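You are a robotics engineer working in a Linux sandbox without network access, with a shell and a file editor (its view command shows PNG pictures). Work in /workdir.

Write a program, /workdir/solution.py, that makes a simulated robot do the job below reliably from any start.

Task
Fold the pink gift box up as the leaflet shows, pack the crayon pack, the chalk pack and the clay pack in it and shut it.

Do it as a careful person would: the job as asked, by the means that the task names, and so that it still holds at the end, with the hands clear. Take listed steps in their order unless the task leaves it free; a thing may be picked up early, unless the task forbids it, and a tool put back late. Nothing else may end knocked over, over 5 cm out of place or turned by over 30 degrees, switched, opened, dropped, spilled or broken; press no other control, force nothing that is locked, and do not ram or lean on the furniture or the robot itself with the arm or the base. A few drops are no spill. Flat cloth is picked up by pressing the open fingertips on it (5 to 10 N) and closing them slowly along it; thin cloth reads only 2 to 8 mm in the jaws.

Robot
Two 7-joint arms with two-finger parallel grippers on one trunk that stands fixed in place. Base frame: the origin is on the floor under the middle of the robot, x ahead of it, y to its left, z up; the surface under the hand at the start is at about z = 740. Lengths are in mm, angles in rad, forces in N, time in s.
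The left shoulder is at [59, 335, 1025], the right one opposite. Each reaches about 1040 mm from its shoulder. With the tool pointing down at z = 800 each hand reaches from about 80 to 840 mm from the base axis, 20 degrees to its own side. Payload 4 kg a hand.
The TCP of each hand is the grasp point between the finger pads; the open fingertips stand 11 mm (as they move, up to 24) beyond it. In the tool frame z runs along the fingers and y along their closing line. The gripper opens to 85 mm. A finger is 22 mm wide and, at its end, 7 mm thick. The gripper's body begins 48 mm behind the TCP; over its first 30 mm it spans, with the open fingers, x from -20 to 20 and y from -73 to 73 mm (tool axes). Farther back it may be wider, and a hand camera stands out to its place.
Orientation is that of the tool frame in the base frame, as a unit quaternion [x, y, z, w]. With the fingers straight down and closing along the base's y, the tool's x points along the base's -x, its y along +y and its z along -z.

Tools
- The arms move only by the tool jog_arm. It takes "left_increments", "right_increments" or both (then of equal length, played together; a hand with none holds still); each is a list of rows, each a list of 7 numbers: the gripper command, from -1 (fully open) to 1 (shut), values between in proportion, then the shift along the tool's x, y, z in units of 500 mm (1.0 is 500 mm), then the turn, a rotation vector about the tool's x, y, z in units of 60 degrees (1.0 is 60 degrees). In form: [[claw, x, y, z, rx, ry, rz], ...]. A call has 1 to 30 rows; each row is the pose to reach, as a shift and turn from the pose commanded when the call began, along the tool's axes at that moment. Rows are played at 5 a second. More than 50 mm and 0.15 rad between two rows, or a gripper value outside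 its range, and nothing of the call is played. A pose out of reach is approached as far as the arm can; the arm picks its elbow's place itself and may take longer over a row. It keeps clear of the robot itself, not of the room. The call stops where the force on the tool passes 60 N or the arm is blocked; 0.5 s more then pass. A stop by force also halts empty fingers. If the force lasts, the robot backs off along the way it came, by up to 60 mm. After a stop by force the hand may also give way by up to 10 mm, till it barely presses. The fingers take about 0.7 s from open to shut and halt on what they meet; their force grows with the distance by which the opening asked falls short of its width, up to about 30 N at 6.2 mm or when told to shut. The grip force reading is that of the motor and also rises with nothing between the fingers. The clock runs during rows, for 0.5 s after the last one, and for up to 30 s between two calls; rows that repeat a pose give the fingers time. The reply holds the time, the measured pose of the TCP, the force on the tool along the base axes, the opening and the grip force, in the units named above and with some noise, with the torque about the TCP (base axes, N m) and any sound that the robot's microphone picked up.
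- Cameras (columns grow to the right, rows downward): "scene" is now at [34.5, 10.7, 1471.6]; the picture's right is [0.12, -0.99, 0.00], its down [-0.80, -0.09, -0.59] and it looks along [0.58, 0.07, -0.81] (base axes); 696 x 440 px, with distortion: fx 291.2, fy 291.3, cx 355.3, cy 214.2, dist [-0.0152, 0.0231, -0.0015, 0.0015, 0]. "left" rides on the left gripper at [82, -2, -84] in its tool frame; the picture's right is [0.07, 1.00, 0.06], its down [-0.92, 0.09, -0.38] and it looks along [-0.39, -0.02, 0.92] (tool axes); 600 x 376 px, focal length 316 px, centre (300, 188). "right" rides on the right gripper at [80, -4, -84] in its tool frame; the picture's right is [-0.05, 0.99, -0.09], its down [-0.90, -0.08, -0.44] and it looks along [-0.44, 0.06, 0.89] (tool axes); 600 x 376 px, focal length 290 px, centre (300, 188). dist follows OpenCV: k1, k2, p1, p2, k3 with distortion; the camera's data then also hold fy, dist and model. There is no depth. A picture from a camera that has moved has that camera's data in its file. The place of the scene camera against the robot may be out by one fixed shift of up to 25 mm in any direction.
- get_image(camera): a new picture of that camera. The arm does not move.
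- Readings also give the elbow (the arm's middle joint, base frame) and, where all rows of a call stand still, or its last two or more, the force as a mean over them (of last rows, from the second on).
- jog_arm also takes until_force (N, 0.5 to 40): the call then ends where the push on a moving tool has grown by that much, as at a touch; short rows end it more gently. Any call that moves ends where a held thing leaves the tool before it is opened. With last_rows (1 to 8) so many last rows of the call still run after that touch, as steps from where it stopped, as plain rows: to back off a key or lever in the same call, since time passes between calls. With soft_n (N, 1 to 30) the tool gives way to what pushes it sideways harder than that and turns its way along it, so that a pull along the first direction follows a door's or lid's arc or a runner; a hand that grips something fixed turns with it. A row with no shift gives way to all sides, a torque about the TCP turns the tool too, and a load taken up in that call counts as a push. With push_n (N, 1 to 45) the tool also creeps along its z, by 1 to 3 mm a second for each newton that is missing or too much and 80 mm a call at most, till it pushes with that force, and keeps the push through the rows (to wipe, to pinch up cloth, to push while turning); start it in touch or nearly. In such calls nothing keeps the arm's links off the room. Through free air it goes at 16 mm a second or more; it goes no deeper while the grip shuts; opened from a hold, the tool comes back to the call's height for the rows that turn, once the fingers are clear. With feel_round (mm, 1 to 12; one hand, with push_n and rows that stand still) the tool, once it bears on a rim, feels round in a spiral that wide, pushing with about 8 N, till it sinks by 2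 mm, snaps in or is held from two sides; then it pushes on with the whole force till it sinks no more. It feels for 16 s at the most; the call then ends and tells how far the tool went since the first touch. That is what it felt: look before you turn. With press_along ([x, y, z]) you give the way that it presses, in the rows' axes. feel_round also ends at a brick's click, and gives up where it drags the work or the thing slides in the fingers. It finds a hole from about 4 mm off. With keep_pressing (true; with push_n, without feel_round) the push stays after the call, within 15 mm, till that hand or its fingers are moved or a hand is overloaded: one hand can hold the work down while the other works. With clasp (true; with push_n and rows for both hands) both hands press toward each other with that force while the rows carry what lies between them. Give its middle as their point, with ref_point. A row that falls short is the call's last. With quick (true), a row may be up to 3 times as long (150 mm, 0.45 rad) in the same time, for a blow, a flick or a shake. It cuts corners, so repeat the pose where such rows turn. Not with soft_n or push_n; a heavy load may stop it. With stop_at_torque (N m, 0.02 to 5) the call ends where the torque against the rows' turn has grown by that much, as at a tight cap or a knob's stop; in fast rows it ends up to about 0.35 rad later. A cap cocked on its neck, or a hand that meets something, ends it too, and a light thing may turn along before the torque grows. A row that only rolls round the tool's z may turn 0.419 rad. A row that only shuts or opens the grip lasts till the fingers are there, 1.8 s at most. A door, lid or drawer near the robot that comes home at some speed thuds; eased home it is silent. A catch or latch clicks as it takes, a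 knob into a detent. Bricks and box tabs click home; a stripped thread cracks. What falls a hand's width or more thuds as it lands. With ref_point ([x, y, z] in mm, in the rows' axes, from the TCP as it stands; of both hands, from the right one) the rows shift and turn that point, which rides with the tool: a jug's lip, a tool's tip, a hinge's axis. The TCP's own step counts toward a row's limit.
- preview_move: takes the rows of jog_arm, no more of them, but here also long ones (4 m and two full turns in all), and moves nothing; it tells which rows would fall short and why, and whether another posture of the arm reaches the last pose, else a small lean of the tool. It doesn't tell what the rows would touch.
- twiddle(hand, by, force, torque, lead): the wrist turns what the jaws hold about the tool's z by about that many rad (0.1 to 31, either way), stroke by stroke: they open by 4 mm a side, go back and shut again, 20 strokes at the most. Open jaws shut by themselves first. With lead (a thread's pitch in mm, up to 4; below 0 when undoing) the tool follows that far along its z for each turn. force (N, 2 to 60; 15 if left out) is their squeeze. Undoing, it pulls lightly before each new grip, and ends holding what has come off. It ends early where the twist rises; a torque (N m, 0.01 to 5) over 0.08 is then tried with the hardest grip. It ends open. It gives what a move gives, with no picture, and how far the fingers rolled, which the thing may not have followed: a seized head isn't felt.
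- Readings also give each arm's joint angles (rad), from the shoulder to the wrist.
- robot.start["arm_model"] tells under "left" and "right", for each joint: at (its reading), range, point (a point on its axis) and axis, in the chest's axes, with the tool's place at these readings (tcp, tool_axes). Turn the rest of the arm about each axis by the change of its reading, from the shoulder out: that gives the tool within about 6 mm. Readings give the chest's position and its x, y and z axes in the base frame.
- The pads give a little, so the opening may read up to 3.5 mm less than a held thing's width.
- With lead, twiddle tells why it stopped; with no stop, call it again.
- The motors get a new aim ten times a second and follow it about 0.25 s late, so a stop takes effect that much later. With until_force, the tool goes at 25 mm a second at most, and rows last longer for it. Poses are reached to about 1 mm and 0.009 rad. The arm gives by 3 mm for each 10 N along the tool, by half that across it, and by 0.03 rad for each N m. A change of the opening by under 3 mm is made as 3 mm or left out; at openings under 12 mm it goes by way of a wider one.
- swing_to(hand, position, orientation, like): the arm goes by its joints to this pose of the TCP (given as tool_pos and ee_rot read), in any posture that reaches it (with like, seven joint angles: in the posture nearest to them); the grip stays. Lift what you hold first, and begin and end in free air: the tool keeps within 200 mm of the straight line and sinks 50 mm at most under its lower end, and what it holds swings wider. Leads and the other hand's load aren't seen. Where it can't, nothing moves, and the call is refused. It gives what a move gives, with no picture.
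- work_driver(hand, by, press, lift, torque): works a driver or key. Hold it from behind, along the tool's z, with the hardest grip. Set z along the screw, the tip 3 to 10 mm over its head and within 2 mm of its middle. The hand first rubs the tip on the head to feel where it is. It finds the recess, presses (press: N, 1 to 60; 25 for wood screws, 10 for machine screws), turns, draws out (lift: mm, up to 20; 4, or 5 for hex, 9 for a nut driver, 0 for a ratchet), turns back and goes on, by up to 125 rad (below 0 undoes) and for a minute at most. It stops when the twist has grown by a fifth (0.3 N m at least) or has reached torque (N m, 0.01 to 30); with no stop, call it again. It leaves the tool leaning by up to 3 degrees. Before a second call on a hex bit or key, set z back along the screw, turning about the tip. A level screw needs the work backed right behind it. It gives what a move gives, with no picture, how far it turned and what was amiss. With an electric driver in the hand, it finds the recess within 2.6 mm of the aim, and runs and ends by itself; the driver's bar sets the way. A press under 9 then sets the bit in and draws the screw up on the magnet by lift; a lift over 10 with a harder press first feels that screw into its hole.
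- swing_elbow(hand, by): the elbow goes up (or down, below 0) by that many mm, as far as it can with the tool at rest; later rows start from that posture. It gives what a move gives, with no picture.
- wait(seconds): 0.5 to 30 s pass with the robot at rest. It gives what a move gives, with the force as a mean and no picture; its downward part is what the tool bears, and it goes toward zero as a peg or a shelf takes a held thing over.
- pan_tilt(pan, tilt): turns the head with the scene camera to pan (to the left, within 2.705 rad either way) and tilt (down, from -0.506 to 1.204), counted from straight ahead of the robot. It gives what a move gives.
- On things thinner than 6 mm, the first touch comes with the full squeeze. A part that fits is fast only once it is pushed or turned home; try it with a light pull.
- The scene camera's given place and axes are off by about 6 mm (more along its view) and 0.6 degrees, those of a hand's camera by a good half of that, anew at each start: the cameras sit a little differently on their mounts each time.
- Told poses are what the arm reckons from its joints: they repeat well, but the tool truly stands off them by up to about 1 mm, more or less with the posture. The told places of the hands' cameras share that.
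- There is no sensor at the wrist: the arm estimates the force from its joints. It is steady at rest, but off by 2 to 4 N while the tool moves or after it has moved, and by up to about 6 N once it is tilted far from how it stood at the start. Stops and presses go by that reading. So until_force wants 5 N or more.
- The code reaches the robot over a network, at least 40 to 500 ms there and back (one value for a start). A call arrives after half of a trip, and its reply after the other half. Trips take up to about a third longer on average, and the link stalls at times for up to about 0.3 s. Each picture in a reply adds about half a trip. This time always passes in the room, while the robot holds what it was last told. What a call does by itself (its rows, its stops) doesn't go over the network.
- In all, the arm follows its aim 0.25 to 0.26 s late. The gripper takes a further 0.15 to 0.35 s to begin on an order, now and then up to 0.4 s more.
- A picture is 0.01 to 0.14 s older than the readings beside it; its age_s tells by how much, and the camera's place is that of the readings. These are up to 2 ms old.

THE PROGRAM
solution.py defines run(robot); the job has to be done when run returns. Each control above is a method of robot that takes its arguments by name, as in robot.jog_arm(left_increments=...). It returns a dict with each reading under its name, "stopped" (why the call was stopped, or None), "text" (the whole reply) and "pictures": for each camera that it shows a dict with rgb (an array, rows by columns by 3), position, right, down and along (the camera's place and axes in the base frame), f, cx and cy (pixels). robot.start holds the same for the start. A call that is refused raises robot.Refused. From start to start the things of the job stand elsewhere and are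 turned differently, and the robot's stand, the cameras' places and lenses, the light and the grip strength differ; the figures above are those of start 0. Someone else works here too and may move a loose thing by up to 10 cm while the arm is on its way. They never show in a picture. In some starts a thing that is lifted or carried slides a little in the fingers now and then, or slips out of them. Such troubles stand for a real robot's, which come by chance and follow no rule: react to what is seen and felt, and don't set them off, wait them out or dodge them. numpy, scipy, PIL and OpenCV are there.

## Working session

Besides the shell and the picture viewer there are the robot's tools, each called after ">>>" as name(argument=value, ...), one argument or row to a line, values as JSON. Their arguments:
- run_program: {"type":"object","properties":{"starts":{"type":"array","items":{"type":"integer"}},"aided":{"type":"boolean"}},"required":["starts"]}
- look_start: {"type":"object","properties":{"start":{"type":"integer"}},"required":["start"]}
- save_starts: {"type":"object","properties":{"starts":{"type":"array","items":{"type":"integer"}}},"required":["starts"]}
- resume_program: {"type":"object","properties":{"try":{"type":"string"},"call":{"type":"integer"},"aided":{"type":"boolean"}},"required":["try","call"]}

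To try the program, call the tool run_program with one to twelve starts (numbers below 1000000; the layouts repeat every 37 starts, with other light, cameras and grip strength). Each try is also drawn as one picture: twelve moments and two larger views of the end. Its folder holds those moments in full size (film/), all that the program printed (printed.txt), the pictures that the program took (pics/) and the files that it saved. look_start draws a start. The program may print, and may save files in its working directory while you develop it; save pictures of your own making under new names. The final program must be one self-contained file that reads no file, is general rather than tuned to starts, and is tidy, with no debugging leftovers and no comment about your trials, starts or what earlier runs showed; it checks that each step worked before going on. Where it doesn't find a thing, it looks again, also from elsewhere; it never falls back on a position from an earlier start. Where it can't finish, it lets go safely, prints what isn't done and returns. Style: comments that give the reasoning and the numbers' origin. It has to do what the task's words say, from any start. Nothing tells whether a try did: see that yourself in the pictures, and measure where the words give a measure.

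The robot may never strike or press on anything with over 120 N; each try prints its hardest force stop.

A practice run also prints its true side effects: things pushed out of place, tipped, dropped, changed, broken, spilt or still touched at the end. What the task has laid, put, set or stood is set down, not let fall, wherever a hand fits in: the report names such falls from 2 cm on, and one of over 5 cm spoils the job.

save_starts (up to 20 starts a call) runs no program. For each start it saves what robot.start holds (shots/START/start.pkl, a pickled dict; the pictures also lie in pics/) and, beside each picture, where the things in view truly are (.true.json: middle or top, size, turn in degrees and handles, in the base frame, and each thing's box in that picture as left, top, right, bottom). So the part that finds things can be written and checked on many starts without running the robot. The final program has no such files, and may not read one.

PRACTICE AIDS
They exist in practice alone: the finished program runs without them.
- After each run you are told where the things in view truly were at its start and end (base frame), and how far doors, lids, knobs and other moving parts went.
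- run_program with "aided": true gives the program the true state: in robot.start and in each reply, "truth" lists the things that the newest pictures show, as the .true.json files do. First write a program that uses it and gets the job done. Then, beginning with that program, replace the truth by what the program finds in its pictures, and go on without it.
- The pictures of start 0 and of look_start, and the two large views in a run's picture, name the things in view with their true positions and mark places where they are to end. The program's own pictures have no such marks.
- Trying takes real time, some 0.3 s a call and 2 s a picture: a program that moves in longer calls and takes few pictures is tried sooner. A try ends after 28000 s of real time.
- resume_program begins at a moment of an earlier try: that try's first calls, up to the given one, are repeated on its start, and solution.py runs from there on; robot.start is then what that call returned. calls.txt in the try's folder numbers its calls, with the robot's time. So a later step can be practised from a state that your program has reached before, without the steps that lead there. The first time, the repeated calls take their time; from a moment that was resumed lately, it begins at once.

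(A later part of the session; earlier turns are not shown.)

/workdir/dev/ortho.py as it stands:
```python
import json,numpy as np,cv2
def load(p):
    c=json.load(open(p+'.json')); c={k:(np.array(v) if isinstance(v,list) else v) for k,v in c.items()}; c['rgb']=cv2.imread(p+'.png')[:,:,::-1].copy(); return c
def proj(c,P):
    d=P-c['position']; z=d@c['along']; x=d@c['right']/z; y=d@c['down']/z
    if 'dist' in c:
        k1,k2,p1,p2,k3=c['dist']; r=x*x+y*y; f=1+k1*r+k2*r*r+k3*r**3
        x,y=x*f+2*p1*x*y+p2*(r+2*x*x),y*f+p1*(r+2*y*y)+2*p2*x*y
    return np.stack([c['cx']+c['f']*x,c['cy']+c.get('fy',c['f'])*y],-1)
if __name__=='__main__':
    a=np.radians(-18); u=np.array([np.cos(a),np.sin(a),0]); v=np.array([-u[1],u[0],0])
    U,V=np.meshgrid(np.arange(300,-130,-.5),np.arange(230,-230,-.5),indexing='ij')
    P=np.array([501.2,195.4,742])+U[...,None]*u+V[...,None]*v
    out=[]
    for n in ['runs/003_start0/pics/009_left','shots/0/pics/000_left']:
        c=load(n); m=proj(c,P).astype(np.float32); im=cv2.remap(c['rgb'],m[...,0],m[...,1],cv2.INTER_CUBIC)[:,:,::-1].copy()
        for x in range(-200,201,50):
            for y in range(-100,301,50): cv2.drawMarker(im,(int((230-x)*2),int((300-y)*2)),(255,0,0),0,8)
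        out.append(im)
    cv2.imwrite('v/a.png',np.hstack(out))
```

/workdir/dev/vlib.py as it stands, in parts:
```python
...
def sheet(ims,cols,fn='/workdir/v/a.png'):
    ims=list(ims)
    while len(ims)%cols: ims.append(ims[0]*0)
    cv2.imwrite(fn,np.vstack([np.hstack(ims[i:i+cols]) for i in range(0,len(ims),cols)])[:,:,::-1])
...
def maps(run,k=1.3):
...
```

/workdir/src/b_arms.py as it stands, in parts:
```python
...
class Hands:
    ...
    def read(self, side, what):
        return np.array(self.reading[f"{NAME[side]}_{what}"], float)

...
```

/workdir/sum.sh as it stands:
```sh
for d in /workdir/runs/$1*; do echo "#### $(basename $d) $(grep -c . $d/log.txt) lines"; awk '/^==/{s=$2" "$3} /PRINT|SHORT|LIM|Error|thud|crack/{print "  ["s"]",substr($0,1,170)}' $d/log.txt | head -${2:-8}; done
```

```bash
cd /workdir && sed -n 1,330p src/e_job.py
```

```text
# ---------------------------------------------------------------- the job

class Job:
    def __init__(self, robot):
        self.robot = robot
        self.hands = Hands(robot)
        self.box = self.map = None
        self.holds = {}                 # how each hand holds the box, if it does
        self.packs = {}                 # where each loose pack was last seen
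        self.packed = {}                # the packs in the box, by side
        self.tallest = 0                # of the packs in the box
        self.mounts = {side: np.zeros(6) for side in SIDES}
        self.grey = None                # the table's colour in the right hand's camera
        self.scene_shift = np.zeros(3)
        self.table = 740.0              # as the task tells it, until it is touched

    # -------- moving, in the box frame

    def aim(self, side):
        return self.box.pose_from_base(self.hands.aim[side])

    def tip(self, side):
        pose = self.box.pose_from_base(self.hands.pose(side))
        return drawn_back(pose, -tip_length(pose.opening)).tcp

    def drive(self, side, path, step=40):
        self.hands.move({side: [self.box.pose_to_base(pose) for pose in path]}, step)

    def press(self, side, pose, force):
        self.hands.press({side: self.box.pose_to_base(pose)}, force)

    def swing(self, side, *poses, **care):
        """Go to whichever of these poses in the base frame the arm reaches best."""
        ways = [way for pose in poses for way in either_way_round(self.hands.aim[side], pose)]
        self.hands.move({side: ways[self.hands.easiest(side, ways, **care)]})

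    def step_aside(self, side):
        try:
            self.hands.unwind(side, aside(side))
        except self.robot.Refused:
            self.swing(side, aside(side))

    def approach(self, side, path):
        """Go to the start of a path by way of home, where the hand has room to spin."""
        a, b = (home(side, 180 + twist_between(home(side), pose), pose.opening) for pose in (self.aim(side), path[0]))
        ways = [[a, *way] for way in either_way_round(a, b)]
        choice = self.hands.easiest(side, [[self.box.pose_to_base(pose) for pose in way + path] for way in ways])
        self.drive(side, ways[choice] + path[:1])

    # -------- holding the box

    def hold(self, side, how):
        """Take hold of the box with this hand, and only then let go with the other one."""
        loose, believed = not self.holds, self.box
        if self.holds.get(side) != how:
            self.let_go(side)
            how(side)
            self.holds[side] = how
        self.let_go(-side)
        if loose:
            self.look(-side)
            if np.linalg.norm(self.box.place - believed.place) > 6:
                raise Trouble("the box was moved before it was held")

    def let_go(self, side):
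        if self.holds.pop(side, None):
            self.hands.let_go(side)

    def grip(self, side, pose, layers, down, what):
        """Shut the jaws on card that should lie between them, and bear down on it a little."""
        self.drive(side, [pose, *jaws(pose, 0), shifted(pose, -down * UP)._replace(opening=0)])
        if abs(self.hands.opening(side) - layers * CARD) > 2:
            raise Trouble(f"the {what} is not between the jaws")

    def by_back_wall(self, side):
        pose = hand_at((95, 0, CARD), 17, side * 25, 90, spot=(TIP, side * FINGER, 0))
        self.approach(side, [shifted(pose, 60 * UP)])
        self.press(side, pose, 28)

    def by_side_flap(self, side):
        """Under two spread fingertips the box can neither slide nor turn."""
        pose = hand_at((0, side * 170, CARD), 0, side * 25, 90, 80, (0, side * FINGER, 0))
        self.approach(side, [shifted(pose, 90 * UP)])
        self.press(side, pose, 40)

    def by_front_wall(self, side):
        """Held at 87 degrees: a side wall only rolls over the ears of walls at 82..91."""
        pose = hand_at((-57.8, side * 40, 25), -3, side * 35, 90, 30)
        self.approach(side, [drawn_back(pose, 110), pose])
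        self.grip(side, pose, 1, 5, "front wall")

    def by_side_wall(self, side):
        pose = hand_at((-10, side * 90, 35), -6, opening=26)
        self.approach(side, [shifted(pose, 40 * UP)])
        self.grip(side, pose, 3, 3, "rolled side wall")

    def by_rim(self, side):
        """Pressed down by the outer edge of a side wall, clear of the lid."""
        pose = hand_at((-22, side * 95, RIM + 1), 0, side * 25, 90, 36, (0, -3 * side, 0))
        self.approach(side, [shifted(pose, (0, side * 20, 30))])
        self.press(side, pose, 20)

    def by_tuck(self, side):
        pose = on_tuck(side, opening=60)
        self.approach(side, [drawn_back(pose, 70), pose])
        self.drive(side, [pose])
        self.grip(side, on_tuck(side, opening=30), 1, 3, "tuck flap")

    # -------- looking

    def picture(self, camera):
        return self.robot.get_image(camera=camera)["pictures"][camera]

    def hand_view(self, side):
        return View(self.picture(NAME[side]), self.mounts[side])

    def scene_view(self, pan):
        self.robot.pan_tilt(pan=pan, tilt=1.0)
        self.hands.wait(0.5)
        view = View(self.picture("scene"))
        view.place += self.scene_shift
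        return view

    def look(self, side):
        """Find the box anew by the panels whose folds are certain; by the other hand if need be."""
        for side in (side, -side):
            if side not in self.holds:
                self.approach(side, [home(side)])
                view = self.hand_view(side)
                firm = [*product(("outer", "top"), SIDES), ("inner", side)]
                firm += ["front", "back"] * (self.box.folds.get(("inner", LEFT)) == 90)
                box = locate(view, self.box, firm) or locate(view, search(view, self.box), firm)
                if box:
                    self.box = box
                    return view
        raise Trouble("the box does not look as it should")

    def check(self, side, wanted):
        """Look whether creases stand within {name: (least, most)}, parents first."""
        self.box = self.box.folded({name: np.mean(limits) for name, limits in wanted.items()})
        view = self.look(side)
        for name in wanted:
            self.box = self.box.folded({name: fold_angle(view, self.box, name)})
        for name, (least, most) in wanted.items():
            if not least <= self.box.folds[name] <= most:
                raise Trouble(f"a crease stands at {self.box.folds[name]} degrees instead of {least}..{most}")

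    # -------- the flat blank

    def find_blank_by_head(self):
        for pan in (0.1, 0.7, -0.5):
            view = self.scene_view(pan)
            blank = find_blank(view, (500, 100, self.table), 500)
            if blank:
                return view, blank
        raise Trouble("the flat box is nowhere to be seen")

    def find_blank_by_hand(self):
        """From where the left hand is, else from over the place where the head sees it."""
        blank = find_blank(self.hand_view(LEFT), self.box.place, 200)
        if not blank:
            self.box = Box(self.find_blank_by_head()[1].place, 0)
            self.approach(LEFT, [home(LEFT, 90)])
            blank = find_blank(self.hand_view(LEFT), self.box.place, 200)
        if not blank:
            raise Trouble("the hand camera does not see the flat box")
        return blank

    def drag(self, blank, goal):
        """Slide the blank under two fingertips, whose pads grip it better than the table does."""
        turned = wrap(goal.yaw - blank.yaw)
        start, end = Box(blank.to_base((20, 0, 0)), -turned / 2), Box(goal.to_base((20, 0, 0)), turned / 2)
        touch = {s: hand_at((0, s * 105, CARD), 0, s * 25, 90, spot=(0, s * FINGER, 0)) for s in SIDES}
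        self.box = start
        self.hands.move({s: [start.pose_to_base(shifted(touch[s], up * UP)) for up in (150, 20)] for s in SIDES})
        self.hands.press({s: start.pose_to_base(touch[s]) for s in SIDES}, 12)
        self.table += np.mean([self.tip(s)[2] for s in SIDES]) - CARD - FINGER * sin(25) + 0.8     # pads give
        pressed = {s: self.aim(s) for s in SIDES}
        shift = (end.place - start.place)[:2]
        self.hands.move({s: [start.moved(*t * shift, t * turned).pose_to_base(pressed[s]) for t in sweep(0, 1, 0.1)]
                         for s in SIDES}, step=8)
        self.box = Box((*goal.place[:2], self.table), 0)
        self.hands.move({s: [shifted(self.hands.aim[s], 40 * UP), self.box.pose_to_base(home(s, 90))] for s in SIDES})

    def lay_out(self):
        """Bring the blank to where both arms reach all of it, and measure it there."""
        for side in sorted(SIDES, key=lambda s: -s * self.hands.aim[s].tcp[1]):     # the outer hand first
            self.step_aside(side)
        view, seen = self.find_blank_by_head()
        self.box = seen
        blank = self.find_blank_by_hand()
        if np.linalg.norm(blank.place - seen.place) < 45:       # more is no camera error
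            self.scene_shift = blank.place - seen.place
            view.place += self.scene_shift
        self.note_packs(view, PACKS)
        self.map = TableMap(view, Box(seen.place + self.scene_shift, seen.yaw), self.packs.values())
        goal = self.map.work_place()
        for _ in range(7):
            # Over 50 degrees at a time would bring one hand in front of the other.
            share = min(1, 50 / (abs(wrap(goal.yaw - blank.yaw)) + 1))
            self.drag(blank, blank.moved(*share * (goal.place - blank.place)[:2], share * wrap(goal.yaw - blank.yaw)))
            blank = self.find_blank_by_hand()
            if np.linalg.norm((blank.place - goal.place)[:2]) < 22 and abs(wrap(blank.yaw - goal.yaw)) < 7:
                self.measure(blank)
                return self.hold(LEFT, self.by_back_wall)
        raise Trouble("the flat box does not come to its work place")

    def measure(self, blank):
        pictures = []
        for spin in (0, 90, 180):
            self.hands.move({s: [blank.pose_to_base(home(s, spin))] for s in SIDES})
            pictures += [(s, self.picture(NAME[s])) for s in SIDES]
        result = calibrate(blank, pictures)
        if not result:
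            raise Trouble("the pictures of the flat box do not agree")
        self.box, self.mounts = result
        self.grey = grey_of(View(pictures[-1][1]))

    # -------- front and back wall

    def raise_blank(self):
        """With the back wall held down, stand floor and front wall up and grip the wall.

        Flat card cannot be pinched, so the pad of one open finger is pushed 9 mm into its
        front edge (8 N) and lifts it by friction. The crease then keeps it some 25 mm off
        the table, and the finger goes in again, well under the edge, to raise it fully.
        """
        edge, v = 2 * FLOOR_U + 57.6, -25       # v is beside the thumb notch

        def pad(point, back, left=0, under=0, opening=60):
            return hand_at(point, back, left, 90, opening, (-opening / 2, 0, under))

        def lifting(angle, radius=edge - 9):
            return pad(on_raised_blank(angle, radius, v) - np.interp(angle, (0, 8), (4, 0.5)) * UP, -8)

        def raising(angle, opening=60):
            return pad(on_raised_blank(angle, edge - 9, v), np.interp(angle, (50, 82), (-15, -8)),
                       np.interp(angle, (20, 70), (0, -35)), 20, opening)

        path = [pad((-125, v, 120), -8), pad((-122, v, 10), -8)]
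        self.approach(RIGHT, path)
        self.drive(RIGHT, path)
        self.drive(RIGHT, [pad((-122, v, -2.5), -8), lifting(0)], step=4)
        self.drive(RIGHT, [lifting(angle) for angle in sweep(0, 40, 2.5)])
        self.drive(RIGHT, [lifting(32, edge - 7), lifting(24, edge - 5), lifting(18, edge - 3), lifting(16, edge + 12),
                           pad((-125, v, 30), -15), pad((-125, v, 4), -15), pad((-99, v, 4), -15)], step=9)
        self.drive(RIGHT, [raising(angle) for angle in sweep(8, 82, 3)])
        hold = on_raised_blank(82, 2 * FLOOR_U + 28, v)
        self.drive(RIGHT, [pad(hold, -8, -35, 0, opening) for opening in (60, 52, 44, 36, 28, 18, 10, 0, 0, 0, 0)])
        if abs(self.hands.opening(RIGHT) - CARD) > 2:
            raise Trouble("the front wall did not come up")
        self.holds[RIGHT] = self.raise_blank

    def fold_front_wall(self):
        def holding(floor, wall, down):
            """The floor raised about the back crease; wall is the grip's angle to the table."""
            point = on_raised_blank(floor, 2 * FLOOR_U, -25) + (-28 * cos(wall), 0, 28 * sin(wall) - down)
            return hand_at(point, wall - 90, -35, 90)

        self.hold(LEFT, self.by_back_wall)
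        self.raise_blank()
        del self.holds[LEFT]        # it has to leave sideways, from behind the raised floor
        self.drive(LEFT, [shifted(self.aim(LEFT), (5, 0, 30)), hand_at((108, 290, 55), 17, 0, 90)])
        # Laying the floor down again under an upright grip folds the front wall, and
        # leaves the back wall and the lid half raised.
        self.drive(RIGHT, [holding(floor, 84, 6) for floor in sweep(82, 103)])
        self.hands.wait(SETTLE / 2)
        self.drive(RIGHT, [holding(floor, 84, min(3, floor / 25)) for floor in sweep(103, 0)])
        # At 139 degrees the wall's ears lie on the side flaps.
        self.drive(RIGHT, [holding(0, wall, 6) for wall in sweep(84, 139)])
        self.hands.wait(SETTLE)
        self.drive(RIGHT, [holding(0, wall, 4) for wall in sweep(139, 84)])
        self.hold(LEFT, self.by_side_flap)
        self.check(RIGHT, {"back": (30, 65), "front": (65, 100)})

    def fold_back_wall(self):
        """Reach under the lid's wing, then slide down to the wall and push it far over.

        From 139 degrees on its ears bend on the side flaps. They spring back from a push
        of 22 N, which gives the 145 degrees that the wall needs, but not from much more.
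        """
        def pushing(angle, down=0):
            pose = behind_back_wall(RIGHT, angle, np.interp(angle, (85, 105), (120, 48)),
                                    np.interp(angle, (80, 98), (105, 77)))
            return shifted(pose, -down * UP)

        path = [shifted(pushing(22), (0, -75, 10)), shifted(pushing(22), (6, 0, -10)),
                *map(pushing, [*sweep(22, 80), *sweep(80, 105, 2.5), *sweep(105, 145)]), pushing(152, 4), pushing(155, 9)]
        self.hold(LEFT, self.by_side_flap)
        self.approach(RIGHT, path)
        self.drive(RIGHT, path, step=20)
        self.hands.wait(SETTLE)
        self.drive(RIGHT, [*(behind_back_wall(RIGHT, angle, 48, 77) for angle in sweep(152, 90, 8)),
                           *(shifted(behind_back_wall(RIGHT, 90, 48, v), (25, 0, 10)) for v in (77, 190))])
        self.check(RIGHT, {"back": (80, 96)})

    # -------- ears and side walls

    def push_round(self, side, *where):
        there, back = ear_push(side, *where)
        self.approach(side, there)
        self.drive(side, there)
        self.hands.wait(SETTLE)
        self.drive(side, back)

    def fold_ear(self, side, wall):
        self.hold(-side, self.by_side_flap if side == RIGHT else self.by_front_wall)
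        if wall == "front":
            self.push_round(side, FRONT, EAR_V, 15, 0, 163)
        else:
            self.push_round(side, BACK, EAR_V, 15, -25, 164)        # these ears start bent back
        self.check(side, {wall: (65, 100), (wall + " ear", side): (80, 115)})

    def right_back_wall(self):
        """The pushes on its ears have drawn the wall outward, and it stays where it is put."""
        path = [behind_back_wall(LEFT, angle, 120, v)
                for angle, v in ((70, 190), (70, 105), (96, 105), (75, 105), (75, 190))]
        self.hold(RIGHT, self.by_front_wall)
        self.approach(LEFT, path)
        self.drive(LEFT, path, step=12)
        self.check(LEFT, {"back": (82, 94)})

    def roll_side(self, side):
        """The other hand tips the box so that the fingers get under the side flap. They stand
        it up, roll it over the ears from inside open jaws and pinch it flat."""
        def under(point, out, opening=0, depth=18):
            """The back of the inner finger at a point, depth mm from its tip."""
            return hand_at(point, -6, side * out, 180, opening, (0, -side * (opening / 2 + BACKING), depth))
```

```bash
cd /workdir && sed -n 331,611p src/e_job.py
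```

```text
        def pad(v, w, out=0, opening=42, which=1):
            """The tip of the outer (1) or inner (-1) pad, or the middle (0), at a point."""
            return hand_at((0, side * v, w), -6, side * out, 180, opening, (0, which * side * opening / 2, 0))

        def tipped(angle):
            roll, pivot = turn((1, 0, 0), side * angle), np.array([0, -side * (120 if side == LEFT else 105), MID])
            return Pose(pivot + roll @ (holder.tcp - pivot), roll @ holder.axes, 0)

        self.hold(-side, self.by_front_wall if side == LEFT else self.by_side_wall)
        holder, below = self.aim(-side), under(on_flap(side, 20, FLAP), 40)
        path = [shifted(below, (0, side * 32, up)) for up in (40, 0)]
        self.approach(side, path + [pad(95, 7)])
        self.drive(side, path)
        self.drive(-side, [tipped(angle) for angle in sweep(0, 13, 2)])
        self.drive(side, [below], step=10)
        self.drive(-side, [tipped(angle) for angle in sweep(13, 0, 2)])
        self.drive(side, [*(under(on_flap(side, angle, FLAP), 40) for angle in sweep(20, 50)),
                          *(under(on_flap(side, angle, 107), np.interp(angle, (50, 90), (40, 25)), depth=6)
                            for angle in sweep(50, 90))])
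        self.drive(side, [under((0, side * 94, 107 - opening / 6), 25, opening, 6) for opening in (8, 16, 24, 32, 42, 42)])
        self.drive(side, [pad(v, w, 25, which=-1) for v, w in ((90, 96), (80, 91), (70, 85), (60, 75), (58, 61))], step=7)
        self.drive(side, [pad(96, 36, 18), pad(96, 30, 10), pad(96, 26), pad(95.5, 7)], step=5)
        self.hands.wait(6)
        # Pinched low down, the tabs slide over the floor to their slots; higher up they jam.
        self.drive(side, [pad(95.5, 7, 0, opening) for opening in np.repeat((36, 30, 24, 18, 12.2), (2, 2, 3, 3, 3))])
        self.drive(side, jaws(pad(90, 7, 0, 0, 0), 0))
        layers = self.hands.opening(side) / CARD
        self.drive(side, [*(pad(95.5, 7, 0, opening) for opening in np.repeat((12.2, 16), 3)), *jaws(pad(90, 7, 0, 24, 0), 24, 3)])
        self.drive(side, [pad(90, 75, 0, 24, 0), *jaws(pad(90, 75, 0, 0, 0), 0)])
        if abs(layers - 3.1) > 0.6:
            raise Trouble("the side flap did not roll over the ears")
        self.press(side, pad(90, RIM + 1, 0, 0, 0), 28)
        if self.tip(side)[2] > RIM + 2.5:
            raise Trouble("the tabs do not go into their slots")
        self.drive(side, [pad(90, 75, 0, 0, 0)])
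        self.box = self.box.folded({"front": 89, "back": 89, **{
            (name, side): 90 for name in ("outer", "top", "inner", "front ear", "back ear")}})
        self.check(side, {("outer", side): (82, 98)})

    # -------- the packs

    def note_packs(self, view, names):
        for name in names:
            pack = find_pack(view, name, (550, -50, self.table + BOARD + 10), 550, 0.8, grey_of(view))
            if pack:
                self.packs[name] = pack

    def obstacles(self):
        """Points on the box's edges and in the tall things that stand round it."""
        edges = [self.box.on_face(name, along_outline(PANELS[name].outline, 8)[0], UP) for name in PANELS]
        tall = self.map.grid.points[::2, ::2][self.map.tall[::2, ::2]]
        return np.vstack([self.box.to_base(np.vstack(edges)), tall + 70 * UP, tall + 130 * UP])

    def near_box(self, point):
        u, v, _ = self.box.from_base(point)
        return abs(u) < FLOOR_U and v > -200

    def leave_box(self):
        """Raise the right hand and, if it is near the box, take it out to the side."""
        _, v, w = self.tip(RIGHT)
        raised = shifted(self.aim(RIGHT), max(0, 110 - w) * UP)
        self.drive(RIGHT, [raised, shifted(raised, (0, (-230 - v) * self.near_box(self.hands.aim[RIGHT].tcp), 0))])

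    def look_for_pack(self, name):
        """With the hand where it was last seen; if it is gone, ask the head camera."""
        for pan in (0, -0.6, 0.5, None):
            if name in self.packs:
                centre = self.packs[name].centre
                if self.near_box(centre):
                    self.swing(RIGHT, self.box.pose_to_base(over_box(-230)), obstacles=self.obstacles())
                    self.drive(RIGHT, [over_box(min(self.box.from_base(centre)[1], 0))])
                else:
                    self.swing(RIGHT, *(hand_at(centre + 150 * UP, back, 0, 120, 85) for back in (0, -20, -35)),
                               obstacles=self.obstacles())
                pack = find_pack(self.hand_view(RIGHT), name, centre, 200, 0.5, self.grey)
                if pack:
                    return pack
            if pan is None:
                raise Trouble(f"the {name} pack is nowhere to be seen")
            self.leave_box()
            self.step_aside(RIGHT)
            self.note_packs(self.scene_view(pan), [name])

    def plan_pick(self, pack, slot):
        """Choose the end of the pack that faces the lid, the hand's lean and the way over.

        Over the box the hand has to lean 6 degrees away from the lid, and more where the arm
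        is at full stretch. A sideways lean gives a poorer grip, so it is the last resort.
        """
        way = [(4, -215, 52), (4, -160, 85), (4, slot, 85)]
        if self.near_box(pack.centre):
            way = way[-1:]
        elif self.box.from_base(pack.centre)[0] > FLOOR_U:
            way.insert(0, (FLOOR_U, -250, 52))      # round the open lid
        plans, handicaps = [], []
        for left, back, yaw in product((0, -10, 10, 20), (-6, -16, -25), wrap(pack.yaw + 30, 180) + np.array([-30, 150])):
            above, pick, lifted = (Box(pack.centre, yaw).pose_to_base(hand_at(up * UP, back, left, opening=opening))
                                   for up, opening in ((100, 80), (0, pack.width + 12), (way[0][2] - 10, pack.width)))
            over = [self.box.pose_to_base(hand_at(point, back, opening=pack.width)) for point in way]
            for there, carry in product(either_way_round(self.hands.aim[RIGHT], above), either_way_round(lifted, over[0])):
                plans.append((yaw, back, left, there, pick, [lifted, *carry, *over[1:]]))
                handicaps.append(abs(left) / 5 - back / 100)
        paths = [[*there, pick, *carry] for *_, there, pick, carry in plans]
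        return plans[self.hands.easiest(RIGHT, paths, handicaps, self.obstacles())]

    def bring_pack(self, name, slot):
        """Pick a pack up and hold it over its slot. Gives its height and the hand's lean,
        or None if it was moved in the meantime or has slipped out."""
        self.packs[name] = guess = self.look_for_pack(name)
        yaw, back, left, there, _, carry = self.plan_pick(guess, slot)
        self.hands.move({RIGHT: there})
        view = self.hand_view(RIGHT)
        pack = find_pack(view, name, guess.centre, 120, 0.5, self.grey)
        if not pack or np.linalg.norm(pack.centre - guess.centre) > 25 or abs(wrap(pack.yaw - yaw, 180)) > 15:
            return None
        yaw += wrap(pack.yaw - yaw, 180)

        def at(w, opening, spot=(0, 0, 0)):
            return Box((*pack.centre[:2], self.table), yaw).pose_to_base(hand_at(w * UP, back, left, 180, opening, spot))

        # A touch gives the pack's top, and with that its place free of parallax.
        usual = PACKS[name][0][2]
        touch = at(BOARD + usual + 2, 0, (-FINGER, np.sign(left) * TIP, 0))
        self.hands.press({RIGHT: touch}, 9)
        top = BOARD + usual + 2 + self.hands.pose(RIGHT).tcp[2] - touch.tcp[2]
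        height = top - BOARD * (top > usual + BOARD / 2)
        self.hands.move({RIGHT: [at(top + 15, 0), *jaws(at(top + 15, 0), pack.width + 12)]})
        if height < usual - 6:
            return None
        pack = find_pack(view, name, (*pack.centre[:2], self.table + top - height / 2), 120, 0.5, self.grey) or pack
        self.hands.move({RIGHT: [at(w, pack.width + 12) for w in (top + 10, top - GRIP_DEPTH)]}, step=8)
        # The cartons are light, so the jaws are only asked a few mm under their width.
        for asked in pack.width - np.array([3, 7, 11]):
            self.hands.move({RIGHT: jaws(at(top - GRIP_DEPTH, pack.width), asked)})
            width = self.hands.opening(RIGHT)
            if width > asked + 1.5:
                break
        self.hands.move({RIGHT: [pose._replace(opening=asked) for pose in carry]}, carrying=True)
        self.packs[name] = pack._replace(centre=np.r_[self.hands.pose(RIGHT).tcp[:2], pack.centre[2]], width=width)
        return (height, back) if self.hands.carries(RIGHT) else None

    def push_pack_aside(self, side, slot, width, back):
        """The open jaws are too wide to go near a side wall, so shut fingers push the pack
        there. It stops 5 mm short of where the lid's wing comes down. Gives its new v."""
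        start = slot - side * (width / 2 + BACKING + 3)
        end = side * (LID_V - MID - 5 - width - BACKING)
        self.drive(RIGHT, jaws(hand_at((4, start, 45), back), 0, 5))
        self.drive(RIGHT, [hand_at((-6, v, w), back, spot=(-FINGER, 0, 0))
                           for v, w in ((start, 6), (end, 6), (end - side * 4, 6), (end - side * 4, 40))], step=7)
        return end + side * (BACKING + width / 2)

    def room_round(self, name, others):
        """How far the other packs are from where the fingers take this one."""
        if name not in self.packs:
            return 0
        pack, room = self.packs[name], 25
        fingers = Box(pack.centre, pack.yaw).to_base([(u, s * pack.width / 2, 0) for u in (-FINGER, FINGER) for s in SIDES])
        for other in (self.packs[n] for n in others if n != name and n in self.packs):
            beyond = abs(Box(other.centre, other.yaw).from_base(fingers)[:, :2]) - (other.length / 2, other.width / 2)
            room = min(room, np.linalg.norm(beyond.clip(0), axis=1).min())
        return room

    def put_pack_in(self, side):
        """The packs lie side by side, lengthwise to the lid: left, right, then the middle (0)."""
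        self.hold(LEFT, self.by_rim)
        waiting = [name for name in PACKS if name not in (pack.name for pack in self.packed.values())]
        name = max(waiting, key=lambda n: self.room_round(n, waiting))
        slot = 27 * side or (self.packed[RIGHT].width - self.packed[LEFT].width) / 2
        for _ in range(5):
            self.leave_box()
            held = self.bring_pack(name, slot)
            if held:
                break
        else:
            raise Trouble(f"the {name} pack cannot be picked up")
        (height, back), pack = held, self.packs[name]
        # An inward lean keeps the gripper off the side wall. In the middle the fingers
        # have to stay above the other two packs, some 12 mm short of the floor.
        w = CARD + (height - GRIP_DEPTH + pack.width / 2 * sin(8) if side else self.tallest - FINGER * sin(back)) + 0.5
        down = hand_at((4, slot, w), back, -8 * side, 180, pack.width)._replace(opening=self.hands.aim[RIGHT].opening)
        self.drive(RIGHT, [shifted(down, 50 * UP), down], step=10)
        self.drive(RIGHT, [*jaws(down, pack.width + 6), shifted(down, 35 * UP)._replace(opening=pack.width + 6)])
        if side:
            slot = self.push_pack_aside(side, slot, pack.width, back)
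        self.packs[name] = pack._replace(centre=self.box.to_base((4, slot, CARD + height / 2)))
        self.drive(RIGHT, [over_box(-10)] * 4)
        seen = find_pack(self.hand_view(RIGHT), name, self.packs[name].centre, 90, 0.9, self.grey)
        if not seen or abs(self.box.from_base(seen.centre)[1] - slot) > 12 or abs(wrap(seen.yaw - self.box.yaw, 180)) > 15:
            raise Trouble(f"the {name} pack does not lie in its place")
        self.packed[side] = self.packs.pop(name)
        self.tallest = max(self.tallest, height)
        self.leave_box()

    # -------- the lid

    def fold_wing(self, side):
        self.hold(-side, self.by_tuck)
        self.push_round(side, BACK, LID_V, 125, 0, 160)
        self.check(side, {("wing", side): (85, 115)})

    def fold_tuck(self):
        """Bent only so far, the tuck springs against the front wall and keeps the lid shut."""
        self.hold(RIGHT, self.by_tuck)
        self.by_rim(LEFT)
        self.holds[LEFT] = self.by_rim
        self.drive(RIGHT, [on_tuck(RIGHT, angle) for angle in sweep(0, 82)])
        self.hands.wait(SETTLE / 2)
        self.drive(RIGHT, [on_tuck(RIGHT, angle) for angle in sweep(82, 46)])
        self.let_go(RIGHT)
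        self.check(RIGHT, {"lid": (-15, 15), "tuck": (30, 75)})

    def shut_lid(self):
        """The rear finger brings the lid down while the front one tucks the flap in, past
        the front wall's top, which it meets at a lid angle of 65 degrees."""
        start = shifted(on_lid(0, 22, 85), (14, 0, 0))
        path = [shifted(start, (0, -30, 75)), start,
                *(on_lid(lid, 22 + lid / 4.5, 85, 0.45 * max(0, lid - 26)) for lid in sweep(0, 54))]
        self.hold(LEFT, self.by_rim)
        self.approach(RIGHT, path)
        self.drive(RIGHT, path)
        self.drive(RIGHT, [astride_lid(54, tuck) for tuck in (35, 35, 35, *sweep(35, 109))])
        self.drive(RIGHT, [astride_lid(lid, 109) for lid in sweep(54, 71, 2)])
        self.drive(RIGHT, [on_lid(71, 34, 75)])
        self.drive(RIGHT, [on_lid(lid, 25, 75) for lid in sweep(71, 95, 3)])
        self.hands.wait(SETTLE)
        self.drive(RIGHT, [shifted(self.aim(RIGHT), 60 * UP)], step=20)
        self.check(RIGHT, {"lid": (86, 98), "tuck": (70, 160)})

    # -------- when a step fails, and at the end

    def clear_hands(self):
        """Set down what is carried, let go of the box and raise both hands."""
        if self.hands.carries(RIGHT):
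            self.hands.lower(RIGHT, self.hands.pose(RIGHT).tcp[2] - self.table)
        for side in sorted(SIDES, key=self.holds.__contains__):
            self.hands.let_go(side)
            pose = self.hands.aim[side]
            self.hands.move({side: [shifted(pose, max(0, self.table + 200 - pose.tcp[2]) * UP)]})
        self.holds.clear()

    def attempt(self, step, *arguments):
        """Do a step. If it fails, clear the hands, look at the box and try it again."""
        for tries in range(TRIES):
            try:
                if tries and step != self.lay_out:
                    self.approach(LEFT, [home(LEFT)])
                    self.look(RIGHT)
                return step(*arguments)
            except Trouble as trouble:
                if tries == TRIES - 1:
                    raise
                print(f"Trying again: {trouble}.")
                self.clear_hands()


def run(robot):
    job = Job(robot)
    steps = [("lay the flat box out", job.lay_out),
             ("fold the front wall", job.fold_front_wall),
             ("fold the back wall", job.fold_back_wall),
             *((f"fold the {NAME[side]} {wall} ear", job.fold_ear, side, wall)
               for side in (RIGHT, LEFT) for wall in ("front", "back")),
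             ("set the back wall upright", job.right_back_wall),
             *((f"roll the {NAME[side]} wall", job.roll_side, side) for side in SIDES),
             *((f"put the {count} pack in", job.put_pack_in, side)
               for count, side in (("first", LEFT), ("second", RIGHT), ("third", 0))),
             *((f"fold the {NAME[side]} wing", job.fold_wing, side) for side in SIDES),
             ("fold the tuck flap", job.fold_tuck),
             ("shut the lid", job.shut_lid)]
    try:
        while steps:
            job.attempt(*steps[0][1:])
            steps.pop(0)
        print("The box is folded, packed and shut.")
    except (Trouble, robot.Refused) as trouble:
        print(f"Stopped: {trouble}. Not done: {', '.join(step[0] for step in steps)}.")
    try:
        job.clear_hands()
    except (Trouble, robot.Refused) as trouble:
        print(f"The hands are not clear: {trouble}.")
```

```bash
cd /workdir && cat dev/vlib.py dev/mock2.py; ls runs | tail -12; nproc; free -g | head -2; df -h /workdir | tail -1
```

```text
import sys,json,glob,pickle,time; sys.path.insert(0,'/workdir/dev')
from scipy.optimize import least_squares
from ortho import load
for f in sorted(glob.glob('/workdir/src/*.py')): exec(compile(open(f).read(),f,'exec'))
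def things(s):
    T={}
    for f in glob.glob(f'/workdir/shots/{s}/pics/*.true.json'): T.update({t['name']:t for t in json.load(open(f))['things']})
    return T
def truebox(s):
    t=things(s)['pink gift box']; return Box([*t['centre'][:2],(t['centre'][2]-1.5+t['foot_top_z'][0])/2],t['yaw']+90)
def sheet(ims,cols,fn='/workdir/v/a.png'):
    ims=list(ims)
    while len(ims)%cols: ims.append(ims[0]*0)
    cv2.imwrite(fn,np.vstack([np.hstack(ims[i:i+cols]) for i in range(0,len(ims),cols)])[:,:,::-1])
_w=open('/workdir/dev/wrap.py').read()
exec(_w[_w.index('SH={'):_w.index('class Spy')])
FN={'B':'back','F':'front','lid':'lid','tk':'tuck'}
for _s,_c in((1,'l'),(-1,'r')): FN.update({_c.upper()+'O':('outer',_s),_c.upper()+'T':('top',_s),_c.upper()+'I':('inner',_s),_c+'be':('back ear',_s),_c+'fe':('front ear',_s),_c+'w':('wing',_s)})
class Shot:
    def __init__(s,f):
        d=pickle.load(open(f,'rb')); vars(s).update(d); s.f=f; s.name=f.split('/')[-2].replace('start','')+':'+f[-7:-4]; st=s.state
        s.side={'left':1,'right':-1}.get(s.cam,0); s.view=View(s.pic,st['mounts'][1].get(s.side,np.zeros(6)))
        if not s.side: s.view.place=s.view.place+st['scene_shift'][1]
        s.box=Box(*st['box'][1:]) if st['box'][0] else None; s.table=st['table'][1]
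        tb=true_box(s.truth); s.true=tb and Box((*tb.place[:2],s.table),tb.yaw,{FN[k]:v for k,v in s.folds.items()})
    def img(s):
        m=s.pic['rgb'].copy(); cv2.putText(m,s.name,(4,16),0,.6,(255,255,0),2); return m
def shots(run='*',tag=None):
    for f in sorted(glob.glob(f'/workdir/runs/{run}*/p[0-9]*.pkl')):
        s=Shot(f)
        if tag is None or any(t in s.tag for t in tag.split()): yield s
def draw(m,view,box,names=PANELS,c=(0,255,0)):
    for f in faces(box,view.place,names): cv2.polylines(m,[np.round(view.project(f)*16).astype(np.int32)],True,c,1,cv2.LINE_AA,4)
    return m
def small(m,k): return cv2.resize(m,None,fx=k,fy=k,interpolation=cv2.INTER_AREA)
def maps(run,k=1.3):
    ims=[]
    for d in sorted(glob.glob(f'/workdir/runs/{run}*')):
        s=Shot(sorted(glob.glob(d+'/p[0-9]*.pkl'))[0]); view=View(s.pic); seen=find_blank(view,(500,100,740),500); sh=pickle.load(open(d+'/state1.pkl','rb'))[1]['scene_shift'][1]; view.place=view.place+sh
        packs=[p for n in PACKS for p in [find_pack(view,n,(550,-50,756),550,.8,grey_of(view))] if p]
        M=TableMap(view,Box(seen.place+sh,seen.yaw),packs); g=M.work_place(); m=np.nan_to_num(view.plan_view(M.grid))
        m[M.things]=m[M.things]*.6+(100,0,0); m[M.raised]=m[M.raised]*.5+(0,0,120); m[M.tall]=(255,255,0); m=m.clip(0,255).astype(np.uint8)
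        for f in faces(g,UP): cv2.polylines(m,[M.grid.cells(f).round().astype(np.int32)],True,(0,255,0))
        m=cv2.resize(m[::-1,::-1],None,fx=k,fy=k); cv2.putText(m,f"{d.split('start')[-1]}: {g.place[0]:.0f},{g.place[1]:.0f},{g.yaw} n{len(packs)}",(4,m.shape[0]-8),0,.6,(255,255,0),2); ims.append(m)
    return ims
_cal={}
def recal(s):
    d=s.f.rsplit('/',1)[0]
    if d not in _cal:
        S=[x for x in map(Shot,sorted(glob.glob(d+'/p0[0-6]*.pkl'))) if 'measure' in x.tag][:6]; _cal[d]=calibrate(S[0].true,[(x.side,x.pic) for x in S])[1]
    s.view=View(s.pic,_cal[d][s.side]); return s
# kinematic dry run of src/ : python3 dev/mock2.py "[start or (start,x,y,yaw),...]"
exec(open('/workdir/dev/vlib.py').read())
import mock,kin,io,contextlib
def segd(a,b,c,d):
    t=np.linspace(0,1,9)[:,None]; return np.linalg.norm((a+(b-a)*t)[:,None]-(c+(d-c)*t),axis=2).min()
class Fake:
    class Refused(Exception): pass
    def __init__(s,n):
        s.start=pickle.load(open(f'/workdir/shots/{n}/start.pkl','rb')); s.s=dict(s.start); s.arm={h:kin.Arm(h,s.start) for h in('left','right')}; s.q={h:s.arm[h].at for h in s.arm}; s.tr=[]; s.near={}; s.n=0
    def jog_arm(s,**k):
        s.s=dict(s.s); s.n+=1; f=sys._getframe(1)
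        while f.f_code.co_name in('move','drive','press','<genexpr>','approach','swing','grip','look','check'): f=f.f_back
        name=f'{f.f_code.co_name}{f.f_lineno}'; H=[h for h in s.arm if h+'_increments' in k]
        P0={h:(Rotation.from_quat(s.s[h+'_ee_rot']),np.array(s.s[h+'_tool_pos'])) for h in H}
        for i in range(len(k[H[0]+'_increments'])):
            for h in H:
                r=np.array(k[h+'_increments'][i]); assert abs(r[0])<=1; R0,p0=P0[h]
                p=p0+R0.apply(r[1:4]*500); R=R0*Rotation.from_rotvec(r[4:]*np.pi/3); old=s.q[h]
                s.q[h],e=mock.step(s.arm[h],old,p,R.as_matrix()); s.tr.append((name,h,s.q[h],s.arm[h].fk(s.q[h])[2],e,abs(s.q[h]-old).max()))
                s.s[h+'_tool_pos']=p; s.s[h+'_ee_rot']=R.as_quat(); s.s[h+'_opening']=(1-r[0])*42.5; s.s[h+'_joint angles']=s.q[h]
            S=lambda F:[(F[2][3],F[2][5]),(F[2][5],F[0]-F[1][:,2]*100)]
            s.near[name]=min(s.near.get(name,999),min(segd(*a,*b) for a in S(s.arm['left'].fk(s.q['left'])) for b in S(s.arm['right'].fk(s.q['right']))))
        return s.s
    def swing_to(s,hand,position,orientation,like):
        s.s=dict(s.s); q=np.array(like,float)
        for i in range(10): q,e=mock.step(s.arm[hand],q,np.array(position),Rotation.from_quat(orientation).as_matrix())
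        s.q[hand]=q; s.s.update({hand+'_tool_pos':position,hand+'_ee_rot':orientation,hand+'_joint angles':q}); return s.s
    def __getattr__(s,n): return lambda **k:dict(s.s,pictures=s.start['pictures'])
def trial(a):
    n,*w=a if isinstance(a,tuple) else (a,); m=Fake(n); T=things(n); st={'b':truebox(n)}; G=globals()
    def press(s,poses,force): s.move({k:[p] for k,p in poses.items()})
    Hands.press=press
    def opening(s,side):
        f=sys._getframe(1); c=f.f_code.co_name; o=float(s.read(side,'opening'))
        return {'grip':3*f.f_locals.get('layers',0),'raise_blank':3,'roll_side':9.3,'bring_pack':o+3,'carries':o+3*(sys._getframe(2).f_code.co_name=='bring_pack')}.get(c,o)
    Hands.opening=opening
    class J(Job0):
        def find_blank_by_hand(s): return st['b']
        def drag(s,b,g): Job0.drag(s,b,g); st['b']=g
        def look(s,side): s.approach(side,[home(side)])
        def check(s,side,w): s.box=s.box.folded({n:np.mean(l) for n,l in w.items()}); s.look(side)
        def plan_pick(s,pack,slot):
            p=Job0.plan_pick(s,pack,slot); st['j']=s; ob=s.obstacles()
            k=sum(touches(r,ob) for r in cut_into_rows([[s.hands.aim[RIGHT],*p[3],p[4],*p[5]]])[0]); st['p']=st.get('p','')+(f' [{p[1]},{p[2]}'+(f',hit{k}' if k else '')+']' if k or p[2] or p[1]<-16 else ''); return p
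    G['Job']=J; G['calibrate']=lambda b,p:(b,{k:np.zeros(6) for k in SIDES})
    G['find_pack']=lambda v,name,*a:Pack(name,a[0],st['b'].yaw,80,40) if a[1]==90 else (lambda t:Pack(name,np.array(t['centre']),t['yaw'],*t['size'][:2]))(T[name+' pack'])
    TableMap.work_place=(lambda s:Box((*w[:2],740),w[2])) if w else WP
    out=io.StringIO()
    with contextlib.redirect_stdout(out): run(m)
    bad={}; trial.m=m
    for t in m.tr:
        if t[4]>1 or t[5]>.5:
            q=t[2]; A=m.arm[t[1]]; lim=[str(i+1) for i in range(7) if min(q[i]-A.rng[i,0],A.rng[i,1]-q[i])<.01]
            bad.setdefault(t[0]+'.'+t[1][0],set()).update(lim or ['far' if t[4]>1 else 'jump'])
    e=max(m.tr,key=lambda t:t[3][3,1]); j=min(m.tr,key=lambda t:t[2][3]); b=st['b']
    return f"{n} {b.place[0]:.0f},{b.place[1]:.0f},{b.yaw:.0f} {'' if 'shut.' in out.getvalue() else out.getvalue()[:50]} ey{e[3][3,1]:.0f} j4 {j[2][3]:.2f}{j[0]} near{min(m.near.values()):.0f}{min(m.near,key=m.near.get)} "+st.get('p','')+' '+' '.join(k+':'+'/'.join(sorted(v))+'=%.0f'%max(t[4] for t in m.tr if t[0]+'.'+t[1][0]==k) for k,v in bad.items() if v!={'jump'})+' J%d'%sum(v=={'jump'} for v in bad.values())
Job0=Job; WP=TableMap.work_place
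if __name__=='__main__':
    from multiprocessing import Pool
    cv2.setNumThreads(1)
    for r in Pool(2).imap(trial,eval(sys.argv[1])): print(r)
053_start141
053_start67
054_start141
055_start30
056_start1
056_start12
056_start15
056_start16
056_start17
056_start19
056_start25
056_start34
2
               total        used        free      shared  buff/cache   available
Mem:               3           0           3           0           0           3
/dev/vda        252G  2.2G   79G   3% /
```

```bash
cd /workdir && sh sum.sh 056 4 | cut -c1-200; grep -n "fell short\|falls short\|short" runs/056_start25/log.txt | head -5; cat runs/056_start25/calls.txt | tail -8 | cut -c1-300
```

```text
#### 056_start1 166 lines
#### 056_start12 187 lines
  [8 roll_side] PRINT Trying again: a crease stands at 56 degrees instead of 82..98.
  [8 roll_side] PRINT Trying again: the box was moved before it was held.
  [8 roll_side] PRINT Trying again: the front wall is not between the jaws.
  [8 roll_side] PRINT Stopped: the front wall is not between the jaws. Not done: roll the left wall, roll the right wall, put the first pack in, put the second pack in, put the third pac
#### 056_start15 195 lines
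  [8 roll_side] PRINT Trying again: a crease stands at 54 degrees instead of 82..98.
  [8 roll_side] PRINT Trying again: the front wall is not between the jaws.
  [8 roll_side] PRINT Trying again: the front wall is not between the jaws.
  [8 roll_side] PRINT Stopped: the front wall is not between the jaws. Not done: roll the left wall, roll the right wall, put the first pack in, put the second pack in, put the third pac
#### 056_start16 167 lines
#### 056_start17 182 lines
  [8 roll_side] PRINT Trying again: a crease stands at 54 degrees instead of 82..98.
  [8 roll_side] PRINT Trying again: the front wall is not between the jaws.
  [8 roll_side] PRINT Trying again: the front wall is not between the jaws.
  [8 roll_side] PRINT Stopped: the front wall is not between the jaws. Not done: roll the left wall, roll the right wall, put the first pack in, put the second pack in, put the third pac
#### 056_start19 218 lines
  [8 roll_side] PRINT Trying again: the box does not look as it should.
  [8 roll_side] PRINT Trying again: the box does not look as it should.
  [8 roll_side] PRINT Trying again: the box does not look as it should.
  [8 roll_side] PRINT Stopped: the box was moved before it was held. Not done: roll the left wall, roll the right wall, put the first pack in, put the second pack in, put the third pack 
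#### 056_start25 76 lines
  [1 fold_front_wall] 46 101s fold_front_272 box-2,-2,0 y0 t0 F=132 LO=0 |r -38,-26,23 F1,-3,10 w3.0 LIMr[4] 
  [1 fold_front_wall]   SHORT right 11.7 0.13 [ 0.44  1.66 -0.51  0.04 -0.35  1.77  0.9 ]
  [1 fold_front_wall] 48 112s fold_front_274 |r -38,-26,23 F3,-4,11 w3.0 LIMr[4] 
  [1 fold_front_wall]   SHORT right 37.3 0.837 [ 0.44  1.66 -0.51  0.04 -0.35  1.77  0.9 ]
#### 056_start34 246 lines
  [9 roll_side] PRINT Trying again: the box does not look as it should.
  [9 roll_side] PRINT Trying again: the box does not look as it should.
  [9 roll_side] PRINT Trying again: the box does not look as it should.
57 132.3 s jog_arm
58 133.8 s jog_arm
59 133.9 s get_image
60 137.2 s jog_arm
61 138.5 s jog_arm
62 140.3 s jog_arm
63 141.6 s jog_arm
64 141.7 s get_image
```

```bash
cd /workdir && tail -32 runs/056_start25/log.txt | cut -c1-260; cat runs/056_start25/printed.txt; ls runs/056_start25 runs/056_start25/film | tr '\n' ' '
```

```text
42 87s fold_front_265 box55,-1,30 y0 t75 F=6 B=73 |l 107,289,54 w0.0 
43 89s fold_front_268 box79,0,29 y0 t91 F=-7 B=92 |r 78,-24,143 F-4,-4,9 w3.3 
44 94s fold_front_269 wait: 
45 98s fold_front_270 box0,0,0 y0 t0 F=83 B=44 |r -60,-24,30 w3.3 
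46 101s fold_front_272 box-2,-2,0 y0 t0 F=132 LO=0 |r -38,-26,23 F1,-3,10 w3.0 LIMr[4] 
  SHORT right 11.7 0.13 [ 0.44  1.66 -0.51  0.04 -0.35  1.77  0.9 ]
47 112s fold_front_273 wait: 
48 112s fold_front_274 |r -38,-26,23 F3,-4,11 w3.0 LIMr[4] 
  SHORT right 37.3 0.837 [ 0.44  1.66 -0.51  0.04 -0.35  1.77  0.9 ]
49 115s by_side_fla85/approach |l -1,159,97 w80.3 
50 116s press |l 0,159,19 w80.3 
51 118s press |l 0,159,6 F-3,0,24 w84.0 
52 119s press |l 1,159,6 F-5,-1,35 w84.7 
53 120s press |l 1,159,6 F-6,-1,38 w85.5 
54 123s let_go F=123 RO=0 |r -36,-34,22 w24.1 LIMr[4] 
  SHORT right 65.1 0.01 [ 0.44  1.67 -0.51  0.02 -0.35  1.79  0.89]
55 129s look130/approach F=78 |r 5,-171,201 w0.0 
56 129s look715/look131 get_image:right
  LOOK moved -1.8,-1.7,0.7 err -0.2,-0.0,0.5
  CHECK {'back': 44, 'front': 77}
== 2 fold_back_wall call 56
57 132s fold_back_w292/approach box0,0,0 y0 t0 |r 180,-175,61 w0.0 LIMr[7] 
58 134s fold_back_w293 box0,0,0 y-1 t0 |r 182,-118,46 w0.0 LIMr[4] 
  SHORT right 146.5 0.005 [ 0.27  1.58 -0.9   0.02  0.18  1.41  3.  ]
PRINT Stopped: row 1 steps farther than a row can; nothing moved. Not done: fold the back wall, fold the right front ear, fold the right back ear, fold the left front ear, fold the left back ear, set the back wall upright, roll the left wall, roll the right wa
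59 134s clear_hands713 get_image:scene
60 137s clear_hands567/let_go box0,0,0 y0 t0 |r 182,-165,97 w24.1 
61 138s clear_hands713/clear_hands569 |r 180,-165,182 w24.1 LIMr[4] 
62 140s clear_hands567/let_go box1,0,0 y-1 t0 |l 5,190,68 w85.1 
63 142s clear_hands713/clear_hands569 |l 5,190,190 w85.1 
64 142s clear_hands713 get_image:scene
END
Stopped: row 1 steps farther than a row can; nothing moved. Not done: fold the back wall, fold the right front ear, fold the right back ear, fold the left front ear, fold the left back ear, set the back wall upright, roll the left wall, roll the right wall, put the first pack in, put the second pack in, put the third pack in, fold the left wing, fold the right wing, fold the tuck flap, shut the lid.
runs/056_start25: calls.txt film film.png log.txt p005.pkl p006.pkl p017.pkl p019.pkl p020.pkl p022.pkl p023.pkl p025.pkl p026.pkl p034.pkl p056.pkl p059.pkl p064.pkl pics printed.txt solution.py state0.pkl state1.pkl state2.pkl  runs/056_start25/film: 00_0s.png 01_18s.png 02_24s.png 03_35s.png 04_48s.png 05_58s.png 06_82s.png 07_94s.png 08_112s.png 09_129s.png 10_142s.png 11_142s.png 
```

```bash
cd /workdir && export OMP_NUM_THREADS=1 && cat > /tmp/m.py <<'E'
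exec(open('/workdir/dev/vlib.py').read())
sheet(maps('056',1.15),4)
E
python3 /tmp/m.py
```

```text
(no output)
```

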